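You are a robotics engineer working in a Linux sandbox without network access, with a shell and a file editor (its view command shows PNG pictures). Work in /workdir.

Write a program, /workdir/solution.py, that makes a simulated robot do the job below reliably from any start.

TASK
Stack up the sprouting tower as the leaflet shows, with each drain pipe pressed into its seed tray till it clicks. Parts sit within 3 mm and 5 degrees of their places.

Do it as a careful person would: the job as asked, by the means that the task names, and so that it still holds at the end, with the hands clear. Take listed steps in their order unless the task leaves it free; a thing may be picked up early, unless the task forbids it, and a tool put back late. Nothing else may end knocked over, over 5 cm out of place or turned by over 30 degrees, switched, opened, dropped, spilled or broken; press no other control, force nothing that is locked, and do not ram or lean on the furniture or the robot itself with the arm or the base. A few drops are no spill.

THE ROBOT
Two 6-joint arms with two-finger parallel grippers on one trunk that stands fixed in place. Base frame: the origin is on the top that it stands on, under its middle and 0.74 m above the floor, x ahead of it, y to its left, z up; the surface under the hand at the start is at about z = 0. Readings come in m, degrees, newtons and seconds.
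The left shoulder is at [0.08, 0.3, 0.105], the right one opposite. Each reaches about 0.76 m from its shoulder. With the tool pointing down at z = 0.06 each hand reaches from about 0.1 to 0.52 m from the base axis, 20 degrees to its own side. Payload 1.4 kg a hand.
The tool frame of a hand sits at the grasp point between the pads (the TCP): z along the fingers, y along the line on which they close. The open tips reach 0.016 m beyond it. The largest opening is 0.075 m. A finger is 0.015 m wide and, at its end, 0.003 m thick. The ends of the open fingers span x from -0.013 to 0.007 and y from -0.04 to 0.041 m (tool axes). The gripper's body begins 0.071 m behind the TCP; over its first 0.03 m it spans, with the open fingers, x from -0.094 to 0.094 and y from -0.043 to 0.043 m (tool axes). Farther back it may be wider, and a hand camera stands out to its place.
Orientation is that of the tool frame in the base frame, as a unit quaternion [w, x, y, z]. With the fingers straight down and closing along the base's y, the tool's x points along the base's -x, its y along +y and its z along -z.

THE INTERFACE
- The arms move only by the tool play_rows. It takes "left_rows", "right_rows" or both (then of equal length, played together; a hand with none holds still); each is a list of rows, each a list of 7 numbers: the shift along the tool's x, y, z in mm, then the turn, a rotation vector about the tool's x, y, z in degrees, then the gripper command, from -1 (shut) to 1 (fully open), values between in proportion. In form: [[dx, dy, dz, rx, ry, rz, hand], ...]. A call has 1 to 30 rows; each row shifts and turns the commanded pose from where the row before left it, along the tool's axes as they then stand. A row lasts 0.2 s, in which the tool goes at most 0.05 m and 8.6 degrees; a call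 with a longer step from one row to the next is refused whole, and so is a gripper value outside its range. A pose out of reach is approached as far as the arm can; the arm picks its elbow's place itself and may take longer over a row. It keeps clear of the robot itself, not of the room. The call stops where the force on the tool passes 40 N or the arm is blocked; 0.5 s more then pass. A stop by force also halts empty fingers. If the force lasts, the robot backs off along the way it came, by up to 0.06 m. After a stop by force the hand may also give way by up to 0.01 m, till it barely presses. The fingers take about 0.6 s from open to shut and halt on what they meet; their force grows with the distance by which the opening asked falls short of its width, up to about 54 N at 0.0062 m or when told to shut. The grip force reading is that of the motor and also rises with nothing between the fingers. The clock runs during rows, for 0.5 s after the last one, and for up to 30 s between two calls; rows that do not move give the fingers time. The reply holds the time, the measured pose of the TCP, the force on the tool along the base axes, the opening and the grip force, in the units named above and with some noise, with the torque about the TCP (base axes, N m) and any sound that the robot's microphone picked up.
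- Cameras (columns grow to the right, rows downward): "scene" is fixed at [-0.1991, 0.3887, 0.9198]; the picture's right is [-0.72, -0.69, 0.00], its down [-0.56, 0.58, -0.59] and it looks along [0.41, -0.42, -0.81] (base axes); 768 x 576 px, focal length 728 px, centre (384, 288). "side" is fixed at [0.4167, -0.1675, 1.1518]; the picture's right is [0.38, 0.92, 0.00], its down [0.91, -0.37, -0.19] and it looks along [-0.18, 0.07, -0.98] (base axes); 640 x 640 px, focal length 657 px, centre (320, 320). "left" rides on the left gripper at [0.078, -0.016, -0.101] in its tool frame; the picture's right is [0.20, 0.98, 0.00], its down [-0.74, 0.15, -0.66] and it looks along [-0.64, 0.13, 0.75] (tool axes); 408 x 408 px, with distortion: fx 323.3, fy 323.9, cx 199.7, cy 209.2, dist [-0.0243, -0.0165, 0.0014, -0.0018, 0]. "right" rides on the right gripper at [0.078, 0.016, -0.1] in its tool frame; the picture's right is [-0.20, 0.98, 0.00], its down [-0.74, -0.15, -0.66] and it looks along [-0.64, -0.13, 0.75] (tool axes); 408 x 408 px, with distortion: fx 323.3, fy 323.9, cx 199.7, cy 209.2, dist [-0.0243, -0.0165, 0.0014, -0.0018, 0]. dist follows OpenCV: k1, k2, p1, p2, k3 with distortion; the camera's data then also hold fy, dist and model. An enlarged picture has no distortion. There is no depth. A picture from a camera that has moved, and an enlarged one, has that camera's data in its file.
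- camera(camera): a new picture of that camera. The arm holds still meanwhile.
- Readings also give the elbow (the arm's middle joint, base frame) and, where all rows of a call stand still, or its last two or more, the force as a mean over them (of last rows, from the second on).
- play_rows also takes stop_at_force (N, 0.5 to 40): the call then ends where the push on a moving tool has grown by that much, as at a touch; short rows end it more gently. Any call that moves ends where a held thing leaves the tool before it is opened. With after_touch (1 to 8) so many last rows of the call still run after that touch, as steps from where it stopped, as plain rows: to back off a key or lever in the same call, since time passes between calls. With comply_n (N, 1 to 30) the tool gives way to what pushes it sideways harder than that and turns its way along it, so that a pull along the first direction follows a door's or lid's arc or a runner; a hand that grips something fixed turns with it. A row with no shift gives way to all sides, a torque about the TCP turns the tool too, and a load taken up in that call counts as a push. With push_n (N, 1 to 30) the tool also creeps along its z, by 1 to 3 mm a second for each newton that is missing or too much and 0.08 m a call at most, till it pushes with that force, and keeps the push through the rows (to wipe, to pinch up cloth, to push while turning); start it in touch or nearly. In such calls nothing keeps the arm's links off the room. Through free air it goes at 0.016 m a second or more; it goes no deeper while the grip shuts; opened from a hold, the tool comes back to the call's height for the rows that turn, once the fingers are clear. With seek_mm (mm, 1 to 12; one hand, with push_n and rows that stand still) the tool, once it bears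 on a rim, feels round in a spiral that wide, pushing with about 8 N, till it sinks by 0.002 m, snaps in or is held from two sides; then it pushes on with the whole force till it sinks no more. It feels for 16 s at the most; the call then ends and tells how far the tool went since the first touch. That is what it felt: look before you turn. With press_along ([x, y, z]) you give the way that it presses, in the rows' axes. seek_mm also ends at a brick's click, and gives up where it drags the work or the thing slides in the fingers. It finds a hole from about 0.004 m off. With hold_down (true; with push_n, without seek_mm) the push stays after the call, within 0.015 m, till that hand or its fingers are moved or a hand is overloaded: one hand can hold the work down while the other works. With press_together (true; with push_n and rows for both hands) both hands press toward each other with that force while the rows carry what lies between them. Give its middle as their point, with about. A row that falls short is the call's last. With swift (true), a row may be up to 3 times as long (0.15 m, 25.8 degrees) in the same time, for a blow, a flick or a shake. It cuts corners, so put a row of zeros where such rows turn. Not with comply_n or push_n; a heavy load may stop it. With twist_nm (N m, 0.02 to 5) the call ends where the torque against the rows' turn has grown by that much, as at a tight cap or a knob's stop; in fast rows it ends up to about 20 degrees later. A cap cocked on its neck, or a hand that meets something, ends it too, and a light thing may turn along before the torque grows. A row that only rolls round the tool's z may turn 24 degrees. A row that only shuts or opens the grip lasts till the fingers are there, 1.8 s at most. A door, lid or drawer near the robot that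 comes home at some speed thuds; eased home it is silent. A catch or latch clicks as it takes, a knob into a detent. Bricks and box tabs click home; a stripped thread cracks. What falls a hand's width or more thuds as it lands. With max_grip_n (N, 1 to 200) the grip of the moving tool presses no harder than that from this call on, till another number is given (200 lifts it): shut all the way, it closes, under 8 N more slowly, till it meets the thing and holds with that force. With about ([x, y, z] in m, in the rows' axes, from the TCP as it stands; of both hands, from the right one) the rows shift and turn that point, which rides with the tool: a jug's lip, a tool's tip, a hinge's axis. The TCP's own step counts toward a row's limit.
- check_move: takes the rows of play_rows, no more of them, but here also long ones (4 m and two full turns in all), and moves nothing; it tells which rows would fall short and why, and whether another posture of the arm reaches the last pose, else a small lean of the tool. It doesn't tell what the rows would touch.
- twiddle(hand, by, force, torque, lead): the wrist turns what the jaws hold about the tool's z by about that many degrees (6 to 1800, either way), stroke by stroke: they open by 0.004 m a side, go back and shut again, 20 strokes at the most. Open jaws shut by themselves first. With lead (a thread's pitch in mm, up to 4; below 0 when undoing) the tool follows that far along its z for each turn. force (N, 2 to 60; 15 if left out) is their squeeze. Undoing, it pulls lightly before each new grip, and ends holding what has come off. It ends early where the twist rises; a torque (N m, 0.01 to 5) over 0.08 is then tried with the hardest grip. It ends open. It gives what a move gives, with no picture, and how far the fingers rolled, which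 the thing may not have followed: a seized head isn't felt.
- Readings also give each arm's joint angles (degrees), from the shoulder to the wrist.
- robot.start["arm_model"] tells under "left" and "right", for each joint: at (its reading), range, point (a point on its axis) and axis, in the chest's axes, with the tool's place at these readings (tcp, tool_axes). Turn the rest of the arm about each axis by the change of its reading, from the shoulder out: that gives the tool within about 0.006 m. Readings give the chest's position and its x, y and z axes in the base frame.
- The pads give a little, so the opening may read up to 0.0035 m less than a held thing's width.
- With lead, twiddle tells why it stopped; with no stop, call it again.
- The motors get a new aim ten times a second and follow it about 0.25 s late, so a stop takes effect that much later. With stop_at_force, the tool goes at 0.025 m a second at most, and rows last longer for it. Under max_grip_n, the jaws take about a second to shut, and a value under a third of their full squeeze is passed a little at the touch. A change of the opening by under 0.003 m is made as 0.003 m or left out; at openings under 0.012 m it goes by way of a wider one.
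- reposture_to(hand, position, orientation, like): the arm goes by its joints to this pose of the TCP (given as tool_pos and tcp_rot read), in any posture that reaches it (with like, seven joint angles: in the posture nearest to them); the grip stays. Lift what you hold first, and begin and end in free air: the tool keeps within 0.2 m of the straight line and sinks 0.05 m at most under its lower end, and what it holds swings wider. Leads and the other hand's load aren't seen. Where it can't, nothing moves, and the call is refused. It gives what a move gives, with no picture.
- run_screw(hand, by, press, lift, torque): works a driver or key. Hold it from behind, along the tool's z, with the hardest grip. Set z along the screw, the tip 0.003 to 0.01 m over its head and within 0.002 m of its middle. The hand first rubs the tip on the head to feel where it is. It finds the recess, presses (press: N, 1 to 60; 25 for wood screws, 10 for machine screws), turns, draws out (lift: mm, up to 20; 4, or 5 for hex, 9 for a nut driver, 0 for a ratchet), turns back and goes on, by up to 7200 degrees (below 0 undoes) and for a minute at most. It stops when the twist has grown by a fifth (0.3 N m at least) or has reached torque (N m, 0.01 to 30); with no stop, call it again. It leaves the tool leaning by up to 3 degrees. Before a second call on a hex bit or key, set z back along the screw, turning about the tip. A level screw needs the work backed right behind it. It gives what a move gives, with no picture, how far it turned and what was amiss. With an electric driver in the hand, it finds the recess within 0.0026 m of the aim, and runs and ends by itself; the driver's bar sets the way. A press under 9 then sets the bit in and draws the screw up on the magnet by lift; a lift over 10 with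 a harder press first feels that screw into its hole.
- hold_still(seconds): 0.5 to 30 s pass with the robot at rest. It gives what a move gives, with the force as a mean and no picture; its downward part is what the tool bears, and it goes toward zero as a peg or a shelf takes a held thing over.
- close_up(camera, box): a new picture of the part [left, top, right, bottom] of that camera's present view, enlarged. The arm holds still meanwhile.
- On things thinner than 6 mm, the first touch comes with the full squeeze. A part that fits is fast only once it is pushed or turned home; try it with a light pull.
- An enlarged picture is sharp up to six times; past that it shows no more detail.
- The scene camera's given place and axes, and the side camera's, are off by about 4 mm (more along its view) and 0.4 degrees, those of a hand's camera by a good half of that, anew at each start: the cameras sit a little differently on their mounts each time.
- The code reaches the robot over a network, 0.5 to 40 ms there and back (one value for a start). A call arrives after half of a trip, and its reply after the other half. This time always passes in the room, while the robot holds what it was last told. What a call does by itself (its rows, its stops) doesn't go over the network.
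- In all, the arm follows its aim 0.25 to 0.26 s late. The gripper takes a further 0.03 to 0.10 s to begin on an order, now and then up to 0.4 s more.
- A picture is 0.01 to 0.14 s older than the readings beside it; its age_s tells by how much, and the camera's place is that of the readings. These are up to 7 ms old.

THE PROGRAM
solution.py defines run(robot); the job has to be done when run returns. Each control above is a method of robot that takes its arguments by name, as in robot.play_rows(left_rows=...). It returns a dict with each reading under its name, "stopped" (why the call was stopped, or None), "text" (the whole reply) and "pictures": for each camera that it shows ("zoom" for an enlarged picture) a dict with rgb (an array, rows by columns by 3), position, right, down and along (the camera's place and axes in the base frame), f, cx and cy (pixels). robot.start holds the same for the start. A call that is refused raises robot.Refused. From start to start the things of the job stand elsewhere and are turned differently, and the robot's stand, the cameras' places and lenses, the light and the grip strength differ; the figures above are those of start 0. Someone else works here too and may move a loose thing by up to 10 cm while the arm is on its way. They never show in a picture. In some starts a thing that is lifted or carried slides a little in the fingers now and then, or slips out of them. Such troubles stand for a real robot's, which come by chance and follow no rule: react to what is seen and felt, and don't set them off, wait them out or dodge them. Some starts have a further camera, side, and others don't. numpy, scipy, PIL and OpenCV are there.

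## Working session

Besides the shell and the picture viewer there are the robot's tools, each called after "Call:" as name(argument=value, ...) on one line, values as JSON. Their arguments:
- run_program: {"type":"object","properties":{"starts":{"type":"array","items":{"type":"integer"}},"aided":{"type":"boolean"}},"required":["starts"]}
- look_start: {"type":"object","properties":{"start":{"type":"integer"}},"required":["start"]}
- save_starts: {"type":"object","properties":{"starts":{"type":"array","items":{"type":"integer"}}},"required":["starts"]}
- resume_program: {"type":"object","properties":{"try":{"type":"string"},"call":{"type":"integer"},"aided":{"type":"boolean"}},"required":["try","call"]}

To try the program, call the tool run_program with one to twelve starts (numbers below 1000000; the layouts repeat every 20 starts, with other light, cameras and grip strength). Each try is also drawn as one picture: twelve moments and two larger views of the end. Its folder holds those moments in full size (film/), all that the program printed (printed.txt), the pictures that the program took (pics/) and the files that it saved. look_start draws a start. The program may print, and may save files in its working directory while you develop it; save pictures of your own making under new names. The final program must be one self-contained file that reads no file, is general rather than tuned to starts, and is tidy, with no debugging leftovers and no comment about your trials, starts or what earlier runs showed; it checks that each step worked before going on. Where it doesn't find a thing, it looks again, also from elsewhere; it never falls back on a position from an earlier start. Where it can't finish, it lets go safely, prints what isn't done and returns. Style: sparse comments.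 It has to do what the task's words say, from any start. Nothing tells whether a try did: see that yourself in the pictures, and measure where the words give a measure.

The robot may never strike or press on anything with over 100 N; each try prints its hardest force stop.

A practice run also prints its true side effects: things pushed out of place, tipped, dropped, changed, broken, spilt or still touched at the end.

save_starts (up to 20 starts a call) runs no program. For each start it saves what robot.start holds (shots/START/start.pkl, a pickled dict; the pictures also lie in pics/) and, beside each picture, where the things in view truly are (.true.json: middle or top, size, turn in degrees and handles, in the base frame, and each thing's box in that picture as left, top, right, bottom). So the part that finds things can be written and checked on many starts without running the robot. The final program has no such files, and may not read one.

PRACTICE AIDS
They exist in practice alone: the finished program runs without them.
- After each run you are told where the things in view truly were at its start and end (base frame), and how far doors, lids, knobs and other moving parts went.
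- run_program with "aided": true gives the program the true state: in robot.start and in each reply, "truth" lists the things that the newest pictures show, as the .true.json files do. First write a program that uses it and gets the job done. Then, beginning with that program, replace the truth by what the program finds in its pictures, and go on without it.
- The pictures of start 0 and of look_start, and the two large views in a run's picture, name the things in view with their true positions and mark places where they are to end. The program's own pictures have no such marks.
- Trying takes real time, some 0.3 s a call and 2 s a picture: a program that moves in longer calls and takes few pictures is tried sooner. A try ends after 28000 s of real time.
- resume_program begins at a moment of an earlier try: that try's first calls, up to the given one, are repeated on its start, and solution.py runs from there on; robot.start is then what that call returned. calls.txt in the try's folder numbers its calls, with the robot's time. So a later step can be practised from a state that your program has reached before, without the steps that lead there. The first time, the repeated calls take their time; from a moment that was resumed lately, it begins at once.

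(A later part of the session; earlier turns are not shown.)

```bash
cd /workdir && cat src/e_find.py src/f_plan.py src/g_room.py
```

```text
# ---------------------------------------------------------------- finding things

AREA = np.array([[0.06, -0.70], [0.64, 0.46]])
BOARD_HALF, BOARD_TOP = 0.135, 0.008
BOARD_FACE = np.array([(a * BOARD_HALF, b * BOARD_HALF, BOARD_TOP) for a, b in ((-1, -1), (1, -1), (1, 1), (-1, 1))])
LEAFLET_FACE = np.array([(0, -0.21, 0), (0.153, -0.21, 0.265), (0.153, 0.21, 0.265), (0, 0.21, 0)])
LYING_TILT = {PIPE: 98.0, BELL: 90.0}


def wood_mask(view):
    r, g, b = np.moveaxis(view.rgb, 2, 0)
    return (r > g) & (g > b) & (b > 0.25 * r) & (b < 0.75 * r) & (g > 0.6 * r) & (g < 0.9 * r)


def colour_mask(view, colour):
    if colour == "dark":
        return colour_match(view.rgb, "white") * (1 - colour_mask(view, "white"))
    mask = colour_match(view.rgb, colour)
    if colour == "white":
        wood = wood_mask(view)
        blue = view.rgb[..., 2]
        level = np.median(blue[wood]) if wood.mean() > 0.03 else np.percentile(blue, 35)
        mask = mask * ramp(blue, 1.35 * level, 1.6 * level)
    return mask.astype(np.float32)


def open_mask(view, hiders, z=0.02):
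    """Where the picture shows the level z with nothing in the way."""
    w, h = (view.size // 6).astype(int)
    uv = (np.dstack(np.meshgrid(np.arange(w), np.arange(h))).reshape(-1, 2) + 0.5) * view.size / [w, h]
    points = view.on_level(uv, z)
    free = view.ray(uv)[:, 2] < -0.15
    for hider in hiders:
        if free.any():
            free[free] = hider.first_hit(view.eye, points[free]) > 1
    return cv2.resize(free.reshape(h, w).astype(np.float32), tuple(view.size.astype(int)))


def silhouette(view, body):
    mask = np.zeros(view.rgb.shape[:2], np.uint8)
    t = np.linspace(0, 2 * np.pi, 24, endpoint=False)
    shape = body.shape
    for pair in np.stack([shape.a, shape.b], 1)[shape.normal[:, 0] > 0.01]:
        uv = view.project(apply(body.T, np.vstack([np.c_[r * np.cos(t), r * np.sin(t), 0 * t + z] for r, z in pair])))
        cv2.fillConvexPoly(mask, cv2.convexHull(np.clip(uv, -5000, 5000).astype(np.int32)), 1)
    return mask


def colour_spots(view, shape, free, known, z=None):
    """Places where the picture has a patch of the shape's colour and size that no known body accounts for."""
    mask = colour_mask(view, shape.colour)
    for body in known:
        mask[cv2.dilate(silhouette(view, body), np.ones((5, 5))) > 0] = 0
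    cell, z = max(shape.radius / 8, 0.002), BOARD_TOP + shape.middle[2] if z is None else z
    x, y = np.meshgrid(*(np.arange(a, b, cell) for a, b in AREA.T))
    points = np.dstack([x, y, 0 * x + z])
    uv = view.project(points)
    seen = (view.sample(uv, free) * view.inside(uv) * (view.depth(points) > 0.03)).astype(np.float32)
    blur = 0.4 * cell * view.f / max(view.eye[2], 0.1)
    cover = view.sample(uv, cv2.GaussianBlur(mask, (0, 0), blur)) * seen
    n = int(2.4 * shape.extent / cell) + 1
    r = np.hypot(*np.mgrid[-n:n + 1, -n:n + 1]) * cell

    def share(region):
        kernel = np.float32(region / region.sum())
        weight = cv2.filter2D(seen, -1, kernel, borderType=cv2.BORDER_CONSTANT)
        return cv2.filter2D(cover, -1, kernel, borderType=cv2.BORDER_CONSTANT) / np.maximum(weight, 0.55)

    gap = 1.25 if shape.radius > 0.03 else 1.7
    score = share(r < 0.95 * shape.radius) - 0.8 * share((r > gap * shape.extent) & (r < (gap + 0.35) * shape.extent))
    size = int(shape.radius / cell) | 1
    peak = (score >= cv2.dilate(score, np.ones((size, size)))) & (score > (0.15 if shape is MESH else 0.3))
    return list(points[peak][np.argsort(-score[peak])][:8])


def nearest_patch(view, body, least=0.1):
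    """Where a small body would be if it were the patch of its colour next to where it is expected."""
    scale = view.f / view.depth(body.middle)
    r = body.shape.radius * scale
    mask = colour_mask(view, body.shape.colour)
    score = cv2.GaussianBlur(mask, (0, 0), 0.6 * r) - cv2.GaussianBlur(mask, (0, 0), 2 * r)
    v, u = np.indices(mask.shape)
    at = view.project(body.middle)
    score *= np.exp(-0.5 * (np.hypot(u - at[0], v - at[1]) / (0.018 * scale)) ** 2)
    _, best, _, uv = cv2.minMaxLoc(score)
    if best > least:
        return view.eye + view.ray(uv) * view.depth(body.middle)


def resting_axes(shape):
    lying = [rot(UP, a) @ rot([0, 1, 0], LYING_TILT[shape]) @ UP for a in range(0, 360, 15)] if shape in LYING_TILT else []
    return [UP, -UP] + lying if shape is not BASIN else [UP]


def identify(view, shape, point, others=(), depth_doubt=0.004):
    """The pose in which a shape that rests near this point fits the picture best."""
    guesses = [body_at(shape, point, axis, shape.middle[2]) for axis in resting_axes(shape)]
    ray = unit(point - view.eye)
    if shape not in LYING_TILT:
        fits = [fit(g, [view], np.diag([0.013, 0.013, depth_doubt]), 6, others) for g in guesses]
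        return max((fit(f, [view], 0.002, 3, others) for f in fits), key=lambda f: f.support * (1 if f.axis[2] > 0 else 0.75))
    mask, free = colour_mask(view, shape.colour), open_mask(view, list(others) + view.hiders, point[2])
    scale = view.f / view.depth(point)
    shrink = min(1.0, 1500 / scale)
    pad = int(0.04 * scale * shrink)
    signed = cv2.copyMakeBorder(cv2.resize((2 * mask - 1) * free, None, fx=shrink, fy=shrink, interpolation=cv2.INTER_AREA),
                                pad, pad, pad, pad, cv2.BORDER_CONSTANT)
    ranked, reach = [], int(0.008 * scale * shrink)
    for guess in guesses:
        outline = cv2.resize(silhouette(view, guess).astype(np.float32), None, fx=shrink, fy=shrink, interpolation=cv2.INTER_AREA)
        x, y, w, h = cv2.boundingRect((outline > 0).astype(np.uint8))
        if w:
            window = signed[y + pad - reach:y + pad + h + reach, x + pad - reach:x + pad + w + reach]
            _, overlap, _, at = cv2.minMaxLoc(cv2.matchTemplate(window, outline[y:y + h, x:x + w], cv2.TM_CCORR))
            moved = view.on_level(view.project(point) + (np.array(at) - reach) / shrink, point[2])
            ranked.append((overlap, guess.moved(pose(np.eye(3), moved - point))))
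    ranked = [guess for _, guess in sorted(ranked, key=lambda r: -r[0])]
    chosen = []
    for guess in ranked:
        if len(chosen) < 5 and all(angle(guess.axis, c.axis) > 25 for c in chosen):
            chosen.append(guess)
    doubt = 0.0015 * np.eye(3) + depth_doubt * np.outer(ray, ray)
    fits = [fit(guess, [view], doubt, 9, others) for guess in chosen] + [fit(g, [view], 0.005, 3, others) for g in guesses[:2]]
    return max(fits, key=lambda f: f.score * min(1, f.seen / 80))


def greenness(view, body):
    """Above zero for the trays' yellowish green, below zero for the lid's."""
    r, g, b = view.rgb[(silhouette(view, body) > 0) & (colour_match(view.rgb, "green") > 0.9)].T
    return float(np.clip((np.median((r - b) / g) - 0.08) / 0.06, -1, 1)) if len(g) else 0.0


def share_seen(view, body, others=()):
    points = apply(body.T, body.shape.rings(10))
    free = view.inside(view.project(points)) & (view.depth(points) > 0.03)
    for hider in [*view.hiders, *others]:
        if free.any():
            free[free] = hider.first_hit(view.eye, points[free]) > 1
    return free.mean()


def find_plate(view, corners, colour, free, low, high):
    """Where a flat four-cornered face of that colour stands: its pose on the table, and how well it fits."""
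    mask = cv2.GaussianBlur(colour_mask(view, colour), (0, 0), 1.5)
    rest = wood_mask(view).astype(np.float32) if colour == "dark" else 1 - mask
    rim = np.vstack([np.linspace(a, b, 24)[1:-1] for a, b in zip(corners, np.roll(corners, -1, 0))])
    inward = np.repeat([unit(d) for d in np.roll(corners, -2, 0) - np.roll(corners, -1, 0)], 22, 0)
    best = (low + high) / 2
    for span, step, turns, band in (((high - low) / 2, 0.008, (-10, -5, 0, 5, 10), 0.009), ((0.009, 0.009), 0.0015, range(-4, 5), 0.004)):
        x, y = np.meshgrid(*(c + np.arange(-s, s + 1e-6, step) for c, s in zip(best, span)))
        places, options = np.c_[x.ravel(), y.ravel(), 0 * x.ravel()], []
        for yaw in np.add(turns, best[2] if len(best) > 2 else 0):
            inner, outer = (view.project(places[:, None] + (rim + s * band * inward) @ rot(UP, yaw).T) for s in (1, -1))
            score = view.sample(inner, mask) * view.sample(outer, rest) * view.sample(inner, free) * view.inside(inner) * view.inside(outer)
            k = score.mean(1).argmax()
            options.append((score[k].mean(), *places[k, :2], yaw))
        quality, *best = max(options)
    return pose(rot(UP, best[2]), [best[0], best[1], 0]), quality


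def fingertip(view):
    """The end of the finger that rises from the foot of an enlarged picture, if it stands out clearly."""
    red = cv2.GaussianBlur(view.rgb[..., 0], (0, 0), 1.2)
    h, w = red.shape
    behind = np.percentile(red[:h // 3, w // 4:-w // 4], 3)
    labels = cv2.connectedComponents((red < 0.72 * behind).astype(np.uint8))[1]
    finger = labels == 1 + np.bincount(labels[-h // 8:, w // 4:-w // 4].ravel(), minlength=2)[1:].argmax()
    rows, mm = np.flatnonzero(finger.any(1)), view.f / 138
    if not len(rows) or not h / 4 < rows[0] < 0.7 * h:
        return None
    band = finger[rows[0] + int(mm):rows[0] + int(2 * mm)]
    if 3.7 < band.sum(1).mean() / mm < 4.8:
        return np.array([np.nonzero(band)[1].mean() + 0.5, rows[0]])


# ---------------------------------------------------------------- planning

JOINT_WEIGHT = np.array([1.0, 1.0, 0.8, 0.5, 0.4, 0.3])
TRAVEL_ROOM = 0.02


@functools.lru_cache(maxsize=None)
def hand_points(side, opening_mm):
    """Balls that cover a hand, in its tool frame. They swell with the distance from the tips, as the doubt does."""
    balls = []
    for z in (16, 13, 9, 4, -2, -10, -18, -26, -34, -46, -60):
        x0, x1, y0, y1 = (np.interp(-z, -FINGER[:, 0], FINGER[:, k]) for k in range(1, 5))
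        xs = np.linspace(x0, x1, min(7, 2 + int((x1 - x0) / 6)))
        balls += [(x, s * (opening_mm / 2 + y), z, 0) for x in xs for y in (y0, y1) for s in (1, -1)]
    balls += [(x, y, z, 0) for x in np.linspace(-95, 8, 6) for y in np.linspace(-52, 52, 5) for z in (-66, -95)]
    balls += [(-44, 0, z, 40) for z in (-110, -140, -170, -200)]
    y = -16 if side == "left" else 16
    balls += [(x, y * x / 87, -112, 9) for x in (10, 25, 40, 55, 70)] + [(87, y, -108, 19)]
    balls = np.array(balls, float) * 1e-3
    balls[:, 3] += 0.05 * np.maximum(np.linalg.norm(balls[:, :3] - [0, 0, 0.016], axis=1) - 0.02, 0)
    return balls


def arm_points(side, q, opening, held=None):
    T, joints = forward(side, q)
    balls = hand_points(side, round(opening * 1e3))
    if held is not None:
        rings = apply(held.T, held.shape.rings(24 if held.extent > 0.03 else 8))
        balls = np.vstack([balls, np.c_[rings, np.zeros(len(rings))]])
    links = np.vstack([np.linspace(joints[2], joints[3], 6), np.linspace(joints[3], joints[4], 3)])
    return np.vstack([np.c_[apply(T, balls[:, :3]), balls[:, 3]], np.c_[links, np.full(9, 0.055)]])


class Obstacles:
    def __init__(self, solids):
        self.solids = list(solids)
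        self.middles = np.array([s.middle for s in self.solids]).reshape(-1, 3)
        self.extents = np.array([s.extent for s in self.solids])

    def clearance(self, balls, enough):
        near = cdist(self.middles, balls[:, :3]) - self.extents[:, None] - balls[:, 3] < enough
        for k in np.flatnonzero(near.any(1)):
            enough = min(enough, (self.solids[k].distance(balls[near[k], :3]) - balls[near[k], 3]).min())
        return enough


def own_clearance(side, q, balls):
    """How far a hand keeps from its own arm's foot and upper arm."""
    _, joints = forward(side, q)
    links = np.vstack([np.linspace(arm_base(side), joints[0], 3), np.linspace(joints[0], joints[1], 7)])
    return (cdist(links, balls[:-9, :3]) - balls[:-9, 3]).min() - 0.05


def find_path(side, start, goal, opening, held, obstacles):
    """Corners of a path between two postures that keeps clear, or None."""
    def room(q):
        balls = arm_points(side, q, opening, held)
        return min(obstacles.clearance(balls, TRAVEL_ROOM), own_clearance(side, q, balls))

    ends = [(forward(side, q)[0][:3, 3], room(q) - 0.002) for q in (start, goal)]

    def clear(q):
        p = forward(side, q)[0][:3, 3]
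        return room(q) >= min([TRAVEL_ROOM] + [r + 0.25 * max(np.linalg.norm(p - e) - 0.01, 0) for e, r in ends])

    def passable(a, b):
        n = int(np.abs((b - a) * JOINT_WEIGHT).max() / 1.5) + 1
        return all(clear(a + (b - a) * k / n) for k in sorted(range(1, n), key=lambda k: -(k & -k)))

    rng, nodes, known = np.random.default_rng(1), [start, goal], {}
    for spread in (0, 0.4, 0.8, 1.3):
        for _ in range(120 if spread else 0):
            q = start + (goal - start) * np.clip(rng.uniform(-0.3, 1.3), 0, 1)
            q = np.clip(q + spread * rng.normal([0, -8, -8, 0, 0, 0], [10, 14, 16, 14, 8, 12]), Q_LOW + 4, Q_HIGH - 4)
            if np.abs(inverse(side, forward(side, q)[0])[0] - q).max() < 0.1 and q[2] > 38 and clear(q):
                nodes.append(q)
        cost = cdist(nodes * JOINT_WEIGHT, nodes * JOINT_WEIGHT) + 8.0
        for _ in range(60):
            for (a, b), ok in known.items():
                cost[a, b] = cost[b, a] = cost[a, b] if ok else np.inf
            before = dijkstra(cost, indices=1, return_predecessors=True)[1]
            if before[0] < 0:
                break
            route = [0]
            while route[-1] != 1:
                route.append(before[route[-1]])
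            for a, b in zip(route, route[1:]):
                if (a, b) not in known:
                    known[a, b] = passable(nodes[a], nodes[b])
                if not known[a, b]:
                    break
            else:
                return [nodes[k] for k in route]


def within_reach(side, T, margin=4.0):
    """This pose, or the one leaning outward from it by as little as lets the arm get there."""
    across = heading(bearing(T[:3, 3] - arm_base(side)) - 90)
    for lean in range(0, 46, 3):
        leaning = pose(rot(across, lean) @ T[:3, :3], T[:3, 3])
        if inverse(side, leaning)[1] > margin:
            return leaning


def finger_chord(direction, depth):
    """The two ends of the line across a finger's face, that far behind its foremost point in a direction (mm)."""
    edge = np.vstack([FINGER[:, [1, 3, 0]], FINGER[::-1, [2, 3, 0]]]) * [1, 0, 1]
    level = edge @ direction - (FINGER[0, 0] * direction[2] + max(FINGER[0, 1:3] * direction[0])) + depth
    ends = [a + (b - a) * s / (s - t) for a, b, s, t in zip(edge, np.roll(edge, -1, 0), level, np.roll(level, -1)) if (s > 0) != (t > 0)]
    return np.array(ends[:2])


class Hold:
    """A way to take a part. Its axis lies in the fingers' plane, at `slant` degrees from pointing at the wrist."""

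    def __init__(self, shape, slant, point, height, width, play, final, cost):
        R = rot([0, 1, 0], 180 + slant)
        self.body = Body(shape, pose(R, (point - R[:, 2] * height) * 1e-3))
        self.width, self.opening, self.final, self.cost = width * 1e-3, (width + play) * 1e-3, final, cost


def end_hold(shape, slant, tips, level, width, play, cost=0.0, aside=0.0):
    """From one end, with the tips at the height `tips` and the axis through the middle of the pads `level` behind them."""
    axis = rot([0, 1, 0], 180 + slant)[:, 2]
    way = 1 if abs(slant) < 90 else -1
    point = finger_chord(-way * axis, level).mean(0) + [0, aside, 0]
    return Hold(shape, slant, point, tips + way * level, width, play, way > 0, cost)


def side_hold(shape, slant, edge, depth, width, play, cost=0.0):
    """From the side, with the tips `depth` past the axis and the fingers reaching up to the height `edge`."""
    R = rot([0, 1, 0], 180 + slant)
    ends = finger_chord(R[:, 0] * np.sign(R[2, 0]), depth)
    return Hold(shape, slant, ends[(ends @ R[:, 2]).argmax()], edge, width, play, False, cost)


HOLDS = {
    TRAY: [end_hold(TRAY, a, 29, 16, 3, 19, abs(a - 15) / 25, s * 56.5) for a in (-15, 0, 10, 20, 30, 38, 46) for s in (1, -1)],
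    MESH: [end_hold(MESH, a, 7, 7, 34, 14, abs(a - 10) / 15) for a in (-10, 0, 10, 18, 26, 34)],
    LID: [end_hold(LID, a, 16.5, 8, 24, 16, abs(a - 10) / 15) for a in (-10, 0, 10, 18, 26, 34, 42)],
    BELL: [end_hold(BELL, a, 13, 6, 26, 9, abs(a - 12) / 20) for a in (0, 10, 18, 26, 34, 42)]
    + [end_hold(BELL, 180 + a, 11, 6, 26, 9) for a in (0, 15, 30)]
    + [side_hold(BELL, a, 11, 8, 26, 9) for a in (-105, -90, -75, 90, 105, 120)],
    PIPE: [end_hold(PIPE, a, tips, 6, 12, 10, abs(a - 11) / 6 + (tips - 11.5) / 2) for a in (5, 11, 17, 24) for tips in (11.5, 13.5, 15)]
    + [end_hold(PIPE, 180 + a, 6, 3, 9.6, 9) for a in (0, 12, 24)]
    + [side_hold(PIPE, a, 10.5, 4.5, 16, 7, abs(a + 92) / 25 if a < 0 else 2) for a in (-115, -102, -92, -82, -70, 110, 122, 133)],
}


def way_out(body):
    """The direction in which a resting part is lifted."""
    return body.axis * np.sign(body.axis[2]) if abs(body.axis[2]) > 0.9 else UP


def best_pose(side, held, body, way, lifts, opening, things, supports, step=10):
    """The best tool pose for having `held` (in the tool's frame) where `body` is, coming in along `way`.

    The tool must get there, and to the first of the `lifts` before it, with no change of lean. Gives (cost, pose).
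    """
    y = np.cross(UP, body.axis) if abs(body.axis[2]) < 0.9 else np.cross(body.axis, [1.0, 0, 0])
    level = pose(np.c_[unit(np.cross(y, body.axis)), unit(y), body.axis], body.origin)
    cheapest, back = (np.inf, None), inv(held.T)
    for spin in range(0, 360, step):
        T = level @ pose(rot(UP, spin), 0) @ back
        q, margin = inverse(side, T)
        if margin > 3:
            margin = min(margin, inverse(side, shifted(T, way * lifts[0]))[1])
        cost = 12 / max(margin, 1) + (q[4] / 45) ** 2 + (q[5] / 120) ** 2
        if margin < 3 or abs(q[4]) > 75 or cost >= cheapest[0]:
            continue
        balls = arm_points(side, q, opening)
        if supports.clearance(balls, 0.002) < 0.0012 or own_clearance(side, q, balls) < 0.005:
            continue
        room = 0.008
        for lift in (0, *lifts):
            room = things.clearance(balls + [*way * lift, 0], room)
        if room > 0.0005:
            cheapest = min(cheapest, (cost + 3 * (1 - room / 0.008) ** 2, T), key=lambda b: b[0])
    return cheapest


# ---------------------------------------------------------------- the map of the room

COUNT = {BASIN: 1, TRAY: 3, PIPE: 3, MESH: 3, BELL: 3, LID: 1}
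TABLE = box((-1, 2), (-2, 2), (-0.2, 0))
CLUTTER = box((0.1, 0.7), (-0.8, 0.8), (0, 0.06))
MAST = [bar([0, 0, 0], [0, 0, 0.06], 0.048), bar([-0.01, 0, 0.1], [-0.15, 0, 0.8], 0.033)]
BOARD = box((-BOARD_HALF, BOARD_HALF), (-BOARD_HALF, BOARD_HALF), (0, BOARD_TOP))
SOCKET = Shape("socket", "dark", [(5.3, 0), (9, 0), (9, 9), (5.3, 9)])
SOCKET_PLACES = [(-0.045, y, BOARD_TOP) for y in (-0.028, -0.072, -0.116)]
STAND = Convex(np.vstack([LEAFLET_FACE, LEAFLET_FACE[[0, 3]] + [0.2, 0, 0]]))
BEHIND_STAND = box((0.22, 0.5), (-1.2, 1.2), (0, 1))
BESIDE_BOARD = box((-0.5, 0.5), (0.33, 0.9), (0, 0.1))


class Room:
    """Where things are, as the first camera that saw them has it."""

    def __init__(self):
        self.loose, self.tower = [], []
        self.plates = {}
        self.supports, self.fixtures, self.screens = [TABLE], list(MAST), list(MAST)

    def find_furniture(self, view, offset):
        free = open_mask(view, view.hiders)
        for name, face, colour, low, high in (("leaflet", LEAFLET_FACE, "white", (0.35, -0.35), (0.68, 0.1)),
                                              ("tray board", BOARD_FACE, "dark", (0.2, -0.08), (0.5, 0.3)),
                                              ("mesh board", BOARD_FACE, "dark", (0.2, -0.58), (0.5, -0.2))):
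            if self.plates.get(name, (None, 0))[1] < 0.3:
                T, quality = find_plate(view, face, colour, free, np.array(low), np.array(high))
                if quality > self.plates.get(name, (None, 0.2 if colour == "white" else 0.1))[1]:
                    self.plates[name] = (shifted(T, -offset * [1, 1, 0]), quality)
        places = {name: T for name, (T, _) in self.plates.items()}
        self.supports = [TABLE] + [BOARD.moved(T) for name, T in places.items() if name != "leaflet"]
        self.fixtures, self.screens = list(MAST), list(MAST)
        if "leaflet" in places:
            self.screens.append(STAND.moved(places["leaflet"], 0.006))
            self.fixtures += [STAND.moved(places["leaflet"], 0.003), BEHIND_STAND.moved(places["leaflet"])]
        if "tray board" in places:
            self.fixtures += [body_at(SOCKET, apply(places["tray board"], p)) for p in SOCKET_PLACES]
            self.fixtures.append(BESIDE_BOARD.moved(places["tray board"]))

    def parts(self, shape):
        return [b for b in self.loose if b.shape is shape]

    def missing(self):
        return [shape for shape, n in COUNT.items() if sum(b.shape is shape for b in self.loose + self.tower) < n]

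    def grounded(self, body, eye):
        """The body, slid along the line of sight till it rests on the table or a board."""
        ray = (body.middle - eye) / (eye[2] - body.middle[2])
        rings, supports = apply(body.T, body.shape.rings()), Obstacles([TABLE] if body.shape is BASIN else self.supports)
        for drop in np.arange(-0.02, 0.02, 0.0005):
            if supports.clearance(np.c_[rings + ray * drop, np.zeros(len(rings))], 0.001) < 0.0003:
                return body.moved(translation(ray * drop))
        return body

    def recognise(self, eye, view, group, spot, others):
        """Take a closer look at a patch of colour; gives the part that it is, if any."""
        close = eye.look(hull(body_at(group[0], spot, UP, group[0].middle[2]), 0.014), view.hiders)
        options = []
        for shape in group:
            point = close.on_level(close.project(spot), 0.005 + eye.offset[2] + shape.middle[2])
            body = identify(close, shape, point, others, 0.006)
            if body.score > 0.5 and body.seen > 60:
                colour = {TRAY: 0.25, LID: -0.25}.get(shape, 0) * greenness(close, body)
                options.append((body.score + colour, body))
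        if options:
            rank, body = max(options, key=lambda o: o[0])
            if rank > 0.55 and share_seen(close, body) > 0.4:
                return body

    def view(self, eye, hiders):
        return eye.look(None, hiders + [s.moved(translation(eye.offset)) for s in self.screens])

    def in_view(self, eye, view, parts, share):
        """Those of the parts that this view shows: each with its body there and what stands round it."""
        placed = {b: b.moved(translation(eye.offset)) for b in self.loose + self.tower}
        for part in parts:
            others = [body for b, body in placed.items() if b is not part and not b.shape.small]
            if share_seen(view, placed[part], others) > share:
                yield part, placed[part], others

    def register(self, eye, view, near=None):
        """Learn a camera's offset from the parts that it sees; with `near`, from those round that point."""
        offsets = []
        parts = [b for b in self.loose + self.tower[:len(self.tower) == 1] if near is not None or not b.shape.small]
        parts.sort(key=lambda b: 0 if near is None else np.linalg.norm(b.middle - near))
        for part, body, others in self.in_view(eye, view, parts, 0.55):
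            if part.shape.small:
                middle = nearest_patch(view, body, 0.25)
            else:
                seen = fit(body, [view], np.diag([0.012, 0.012, 0.004]), 4, others)
                middle = seen.middle if seen.score > 0.5 else None
            if middle is not None:
                offsets.append((middle - part.middle) * [1, 1, 0])
            if len(offsets) == 5:
                break
        if offsets:
            offsets = np.array(offsets)
            votes = np.exp(-0.5 * (cdist(offsets, offsets) / 0.008) ** 2)
            best = np.argmax(votes.sum(1) - 20 * np.linalg.norm(offsets - eye.offset, axis=1))
            eye.offset = np.clip(votes[best] @ offsets / votes[best].sum(), -0.035, 0.035)

    def forget_moved(self, eye, view):
        for part, body, others in list(self.in_view(eye, view, self.loose + self.tower[:len(self.tower) == 1], 0.65)):
            if part.shape.small:
                inside = silhouette(view, body) > 0
                there = colour_mask(view, part.shape.colour)[inside].mean() > 0.35
            else:
                seen = fit(body, [view], 0.004, 3, others)
                there = seen.score > 0.4 and np.linalg.norm(seen.middle - body.middle) < 0.012
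            if not there:
                (self.loose if part in self.loose else self.tower).remove(part)

    def search(self, eye, view, wanted, slack=0.0):
        """Add the wanted kinds of part that this view shows and the map lacks. The view may be off by `slack`."""
        shift = translation(eye.offset)
        for group in ((TRAY, LID), (MESH, BASIN), (BELL,), (PIPE,)):
            if not set(group) & set(wanted) & set(self.missing()):
                continue
            known = [b.moved(shift) for b in self.loose + self.tower]
            free = open_mask(view, view.hiders, -0.004 if group[0].colour == "white" else 0.02)
            for spot in colour_spots(view, group[0], free, known):
                guess = body_at(group[0], spot, UP, group[0].middle[2])
                if set(group) & set(self.missing()) and not any(b.shape in group and self.overlap(guess, b, slack) for b in known):
                    body = self.recognise(eye, view, group, spot, [b for b in known if not b.shape.small])
                    if body is not None and body.shape in self.missing() and not any(self.overlap(body, b, slack) for b in known):
                        known.append(body)
                        self.enter(self.grounded(body.moved(inv(shift)), view.eye - eye.offset))

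    def enter(self, body):
        if body.shape is BASIN:
            self.tower = [body_at(BASIN, body.origin * [1, 1, 0])]
        else:
            self.loose.append(body)

    @staticmethod
    def overlap(a, b, slack=0.0):
        near = 0.011 + slack * (a.shape is b.shape) if a.shape.small or b.shape.small else 0.06
        return np.linalg.norm(a.middle - b.middle) < near
```

```bash
cd /workdir && sed -n 1,330p src/h_job.py
```

```text
# ---------------------------------------------------------------- the job

STEPS = [TRAY, PIPE, MESH, BELL] * 3 + [LID]
FOOT, FLOOR, BOSS, PLUG = 0.008, 0.012, 0.0165, 0.007
STIFFNESS = np.array([80.0, 80.0, 80.0, 10.0, 10.0, 10.0])


def seat_of(shape, base):
    """The height of a part's seat over the origin of the basin or tray that takes it, how far above the seat it
    first meets an edge, and how far above the seat the fingers let it go."""
    if shape in (TRAY, LID):
        return base.shape.high - FOOT, FOOT, 0.0
    return {PIPE: (BOSS - PLUG, PLUG, 0.0), MESH: (FLOOR, TRAY.high - FLOOR, 0.0), BELL: (FLOOR, 0.021, 0.0065)}[shape]


def carrying(a, b):
    """The least motion that takes the body a to where b is."""
    R = turn_onto(a.axis, b.axis)
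    return pose(R, b.origin - R @ a.origin)


def offset_in(base, body):
    """A body's distance from another's axis, its height along it, and the angle between their axes."""
    p = apply(inv(base.T), body.origin)
    return math.hypot(p[0], p[1]), p[2], angle(base.axis, body.axis)


def squared(held, hold):
    """A part's pose in the tool's frame, once the flat of the fingers has set it straight."""
    middle = [held.middle[0], hold.body.middle[1], held.middle[2]]
    return body_at(held.shape, middle, held.axis * [1, 0, 1], held.shape.middle[2])


def rest_posture(side, outward, radius=0.22, height=0.2, lean=20):
    yaw = outward if side == "left" else -outward
    return inverse(side, pose(tool_axes(yaw, lean), arm_base(side) + heading(yaw) * radius + UP * height))[0]


class Job:
    def __init__(self, robot):
        self.room = Room()
        self.left, self.right = Arm(robot, "left"), Arm(robot, "right")
        self.arms = [self.left, self.right]
        self.cameras = [Camera(robot, name) for name in ("scene", "side") if name in robot.start["pictures"]]
        self.rest = {arm: rest_posture(arm.side, 80) for arm in self.arms}
        self.failed, self.rng = [], np.random.default_rng(0)

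    def other(self, arm):
        return self.left if arm is self.right else self.right

    @staticmethod
    def solids(arm, margin=0.0):
        return arm_solids(arm.side, arm.q, arm.opening, margin) + ([arm.held.moved(arm.T)] if arm.held else [])

    def surroundings(self, arm, leave_out=()):
        """The things that an arm must keep clear of, and the faces that they stand on."""
        room, shift = self.room, translation(arm.offset)
        things = [s.moved(shift) for s in room.fixtures + room.loose + room.tower if s not in leave_out]
        return things, [s.moved(shift) for s in room.supports]

    def obstacles(self, arm):
        """All that is in an arm's way. Loose things may have been moved, so it keeps above their height everywhere."""
        things, supports = self.surroundings(arm)
        return Obstacles(things + supports + self.solids(self.other(arm), 0.005) + [CLUTTER])

    def travel(self, arm, goal):
        corners = find_path(arm.side, arm.q, goal, arm.opening, arm.held, self.obstacles(arm))
        if corners is None:
            raise Setback(f"no free path for the {arm.side} arm")
        arm.sweep(corners)

    def hover(self, arm, T, way, least, most):
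        """Travel to a pose from which the tool can go straight in to T."""
        obstacles, options = self.obstacles(arm), []
        for lift in np.linspace(least, most, 5):
            above = within_reach(arm.side, shifted(T, way * lift))
            if above is not None:
                q = inverse(arm.side, above)[0]
                room = obstacles.clearance(arm_points(arm.side, q, arm.opening, arm.held), TRAVEL_ROOM)
                options.append((0.1 * lift - room, lift, q))
        if not options:
            raise Setback("the way in is out of reach")
        self.travel(arm, min(options, key=lambda o: o[0])[2])

    def withdraw(self, arm, shift):
        arm.exit = None
        path = [within_reach(arm.side, T, 1.0) for T in line(arm.T, shifted(arm.T, shift), 0.008)]
        path = [inverse(arm.side, T)[0] for T in path if T is not None]
        if path:
            arm.follow(path)

    def park(self, arm):
        if np.abs(arm.q - self.rest[arm]).max() > 5:
            self.travel(arm, self.rest[arm])

    # ---- looking

    def calibrate(self, arm):
        """Find where the hand's camera truly sits, from where it sees the fingertips."""
        rays = {}
        for outward in (12, 55, 75, 0, -68, -80, 35, 100):
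            self.travel(arm, rest_posture(arm.side, outward, 0.19, 0.17, 5))
            for s in {1, -1} - set(rays):
                tip = np.array([0.007, s * (arm.opening / 2 + 0.0016), 0.0155])
                view = arm.look(apply(arm.T, [tip]))
                uv = fingertip(view)
                if uv is not None:
                    ray = unit(view.ray(uv)) @ arm.T[:3, :3]
                    rays[s] = (np.eye(3) - np.outer(ray, ray), tip)
            if len(rays) == 2:
                eye = np.linalg.solve(sum(P for P, _ in rays.values()), sum(P @ tip for P, tip in rays.values()))
                if max(np.linalg.norm(P @ (eye - tip)) for P, tip in rays.values()) < 0.0004:
                    arm.mount, arm.blind = pose(arm.mount[:3, :3], eye), 0.0004
                    return
                rays = {}

    def arms_in(self, camera):
        shift = translation(camera.offset - (self.left.offset + self.right.offset) / 2)
        return [s.moved(shift) for arm in self.arms for s in self.solids(arm)]

    def glance(self):
        """Bring the map up to date with the fixed cameras."""
        wanted = [BASIN] if any(arm.held for arm in self.arms) else COUNT
        for camera in self.cameras:
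            view = self.room.view(camera, self.arms_in(camera))
            if camera is not self.cameras[0]:
                self.room.register(camera, view)
            self.room.forget_moved(camera, view)
            self.room.search(camera, view, wanted)

    def survey(self, wanted, enough, rounds=3):
        """Look for the wanted kinds of part from one place after another, till there is enough."""
        self.glance()
        if enough():
            return
        for arm in self.arms:
            self.park(arm)
        self.glance()
        looks = [(self.left, -35), (self.right, -40), (self.right, 15), (self.left, -65), (self.left, -8), (self.right, 50),
                 (self.right, -12), (self.right, -70)]
        for radius, lean in ((0.17, 3), (0.33, 10), (0.1, -10))[:rounds]:
            for arm, outward in looks:
                if not enough() and not arm.held:
                    self.park(self.other(arm))
                    arm.set_opening(OPEN)
                    self.travel(arm, rest_posture(arm.side, outward, radius, 0.17 if lean > 0 else 0.13, lean))
                    view = self.room.view(arm, self.solids(self.other(arm)))
                    self.room.register(arm, view)
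                    self.room.search(arm, view, wanted, 0.022)

    def prepare(self):
        scene = self.cameras[0]
        self.room.find_furniture(scene.look(None, self.arms_in(scene)), scene.offset)
        area = np.array([(x, y, 0.02) for x in np.linspace(0.18, 0.52, 8) for y in np.linspace(-0.55, 0.33, 20)])
        for arm in self.arms:
            arm.sync()
            self.calibrate(arm)
            options = [rest_posture(arm.side, a, r, 0.19, lean) for a in (70, 90) for r, lean in ((0.22, 20), (0.38, 25))]
            hidden = [np.min([s.first_hit(scene.T[:3, 3], area) for s in arm_solids(arm.side, q, OPEN)], 0) < 1 for q in options]
            self.rest[arm] = options[int(np.argmin(np.sum(hidden, 1) + np.array([0, 6, 1, 7])))]
            self.park(arm)
        for camera in self.cameras:
            self.room.find_furniture(camera.look(None, self.arms_in(camera)), camera.offset)
        self.survey(COUNT, lambda: all(shape.small for shape in self.room.missing()), 1)

    # ---- choosing

    def base(self):
        return [b for b in self.room.tower if b.shape in (BASIN, TRAY)][-1]

    def tower_at(self, base):
        """The top of the tower but for its topmost basin or tray, given where that one is seen."""
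        tower, motion = self.room.tower, carrying(self.base(), base)
        k = tower.index(self.base())
        return [b.moved(motion) for b in tower[k + 1:] + [b for b in tower[:k] if b.shape in (BASIN, TRAY)][-1:]]

    def placing(self, arm, held, opening):
        """The cost and the tool pose of putting a held part on its seat."""
        base = self.base().moved(translation(arm.offset))
        height, entry, release = seat_of(held.shape, base)
        things, supports = self.surroundings(arm, [b for b in self.room.tower if b.shape not in (BASIN, TRAY)])
        seat = body_at(held.shape, base.at(height + release), base.axis)
        lifts = (entry - release + 0.008, entry + 0.025)
        cost, T = best_pose(arm.side, held, seat, base.axis, lifts, opening, Obstacles(things), Obstacles(supports))
        if T is not None and held.shape is PIPE:
            lever = jacobian(arm.side, inverse(arm.side, T)[0], seat.origin)[2, 3:5] * 180 / math.pi
            cost += (np.linalg.norm(lever) / 0.025) ** 2
        return cost, T

    def picking(self, arm, part, hold):
        body = part.moved(translation(arm.offset))
        things, supports = self.surroundings(arm, [part])
        lifts = (min(0.02, 1.3 * part.extent), 0.035, 0.05)
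        return best_pose(arm.side, hold.body, body, way_out(body), lifts, hold.opening, Obstacles(things), Obstacles(supports))

    def choose(self, shape):
        """The part, arm and hold that do this step most easily."""
        options, onward = [], {}
        for arm in self.arms:
            for hold in HOLDS[shape]:
                if hold.final:
                    onward[arm, hold] = self.placing(arm, hold.body, hold.opening)[0]
        astray = [b for b in self.room.parts(shape) if offset_in(self.base(), b)[0] < BASIN.radius]
        for part in astray or self.room.parts(shape):
            for arm in self.arms:
                passed_on = 3 + min(cost + h.cost for (a, h), cost in onward.items() if a is not arm)
                for hold in HOLDS[shape]:
                    cost = hold.cost + min(onward.get((arm, hold), passed_on), passed_on + 12)
                    cost += sum(2 + 2 * (a is arm and h is hold) for p, a, h in self.failed if Room.overlap(p, part))
                    if cost < min([o[0] for o in options], default=np.inf):
                        options.append((cost + self.picking(arm, part, hold)[0], part, arm, hold))
        cost, *choice = min(options, key=lambda o: o[0], default=(np.inf,))
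        if cost == np.inf:
            raise Setback(f"no way to get at a {shape.name}")
        return choice

    # ---- taking

    def sight(self, arm, expected, others, hiders=()):
        """A first look at a part that should be near where it is expected."""
        shape = expected.shape
        if not shape.small:
            seen = refind(expected, arm.look(hull(expected, 0.025), hiders), others)
            return seen if seen.score > 0.45 and seen.support > 15 else None
        view = arm.look(hull(expected, 0.03), hiders)
        others = [b for b in others if not b.shape.small]
        spots = colour_spots(view, shape, open_mask(view, view.hiders + others, expected.middle[2]), [], expected.middle[2])
        spots.sort(key=lambda p: np.linalg.norm(p - expected.middle))
        for spot, reach in [(p, 0.014) for p in spots[:1]] + [(expected.middle, 1)] + [(p, 0.03) for p in spots[:2]]:
            if np.linalg.norm(spot - expected.middle) < reach:
                close = arm.look(hull(body_at(shape, spot, UP, shape.middle[2]), 0.011), hiders)
                alike = fit(expected.moved(translation(spot - expected.middle)), [close], 0.005, 6, others)
                seen = max((track(b, [close], 0.001, 2, others) for b in (alike, identify(close, shape, spot, others, 0.006))),
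                           key=lambda b: b.score)
                if seen.score > 0.58 and seen.seen > 80:
                    return seen

    def close_in(self, arm, seen, T, hold, way, others, hiders=()):
        """Go in to the tool pose T at a part, correcting by sight on the way, and shut the fingers."""
        small = seen.shape.small
        size = {PIPE: 0.0007, BELL: 0.001}.get(seen.shape, 0.0015)
        outside, tip = 0.02 if small else 0.024, np.array([0, 0, 0.012])
        for lift in (outside + 0.012, outside, 0, 0, 0):
            goal = shifted(T, way * lift)
            goal = within_reach(arm.side, goal, 1.0) if lift > outside else goal
            if goal is None:
                continue
            arm.exit = way * (0.07 - lift)
            tolerance = leeway(size, way * size * (2.5 if lift else 0.8), T[:3, 1] * (0.0007 if lift else 0.002))
            if np.linalg.norm(goal[:3, 3] - arm.T[:3, 3]) > 0.004:
                arm.glide(goal, 0.008 if lift else 0.005)
            if lift <= outside:
                arm.settle(goal, tip, tolerance, 1.8)
            now = track(seen, [arm.look(hull(seen, 0.006), hiders)], 0.003 if lift else 0.0015, 3 if lift else 2, others)
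            if now.score < 0.4 or np.linalg.norm(now.middle - seen.middle) > (0.012 if lift else 0.005):
                raise Setback(f"the {seen.shape.name} is not where it was")
            T, seen = carrying(seen, now) @ T, now
            miss = np.linalg.norm(gauge(tolerance) @ arm.error(T, tip)[:3])
            if not lift and miss < 1.6:
                break
        else:
            if miss > 3:
                raise Setback(f"the fingers did not get round the {seen.shape.name}")
        before = arm.T
        arm.set_opening(0)
        if not max(hold.width - 0.0042, 0.001) < arm.opening < hold.width + (0.003 if small else 0.004):
            arm.set_opening(hold.opening)
            raise Setback(f"the fingers missed the {seen.shape.name}")
        arm.hold, arm.held = hold, squared(seen.moved(inv(before)), hold)

    def check_load(self, arm, view=None, others=()):
        """See how the held part lies in the fingers now; it can only have slid or swung between them."""
        body, R = arm.held.moved(arm.T), arm.T[:3, :3]
        view = view or arm.look(hull(body, 0.012))

        def within(start, shift, tilt):
            return track(start, [view], R * [shift, 0.0006, shift], R * [1.0, tilt, 1.0], others)

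        seen = within(body, 0.001, 2)
        if seen.score < 0.6:
            wider = max((within(within(body, s, t), 0.001, 2) for s, t in ((0.003, 7), (0.006, 16))), key=lambda b: b.score)
            seen = wider if wider.score > seen.score + 0.05 else seen
        if seen.score < 0.4:
            raise Setback(f"the {body.shape.name} can't be seen in the fingers")
        arm.held = seen.moved(inv(arm.T))
        return seen

    def fetch(self, shape):
        self.survey([shape], lambda: self.room.parts(shape))
        part, arm, hold = self.choose(shape)
        self.failed.append((part, arm, hold))
        self.park(self.other(arm))
        arm.set_opening(max(hold.opening, 0.04))
        self.hover(arm, self.picking(arm, part, hold)[1], way_out(part), 0.045, 0.09)
        self.room.register(arm, self.room.view(arm, []), part.middle)
        self.room.loose.remove(part)
        others = [b.moved(translation(arm.offset)) for b in self.room.loose + self.room.tower]
        seen = self.sight(arm, part.moved(translation(arm.offset)), others)
        if seen is None:
            raise Setback(f"the {shape.name} has gone from its place")
        arm.offset[2] = np.clip(seen.middle[2] - part.middle[2], -0.012, 0.012)
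        found = seen.moved(translation(-arm.offset))
        self.room.loose = [part if b.shape is shape and Room.overlap(b, found, 0.005) else b for b in self.room.loose] + [found]
        T = self.picking(arm, found, hold)[1]
        if T is None:
            raise Setback(f"the {shape.name} lies otherwise than thought")
        if np.linalg.norm(rotvec(T[:3, :3] @ arm.T[:3, :3].T)) > 25:
            self.hover(arm, T, way_out(found), 0.045, 0.09)
            seen = self.sight(arm, seen, others) or seen
            T = carrying(found.moved(translation(arm.offset)), seen) @ T
        arm.set_opening(hold.opening)
        others = [b.moved(translation(arm.offset)) for b in self.room.loose + self.room.tower if b is not found]
        self.close_in(arm, seen, T, hold, way_out(seen), others)
        self.room.loose.remove(found)
        self.withdraw(arm, way_out(seen) * 0.07)
        self.check_load(arm)
        return arm

    def meeting(self, giver, taker):
        """Poses in mid air at which the taker can get the part from the giver."""
        shape, rng, options = giver.held.shape, self.rng, []
        holds = [(h.cost + self.placing(taker, h.body, h.opening)[0], h) for h in HOLDS[shape] if h.final]
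        holds = [h for h in sorted(holds, key=lambda h: h[0])[:6] if h[0] < np.inf]
        around = [Obstacles(self.surroundings(arm)[0] + [CLUTTER]) for arm in (giver, taker)]
        toward, nothing = bearing(arm_base(taker.side) - arm_base(giver.side)), Obstacles([])
        for n in range(400):
            if len(options) > 12 or options and n > 120:
                break
```

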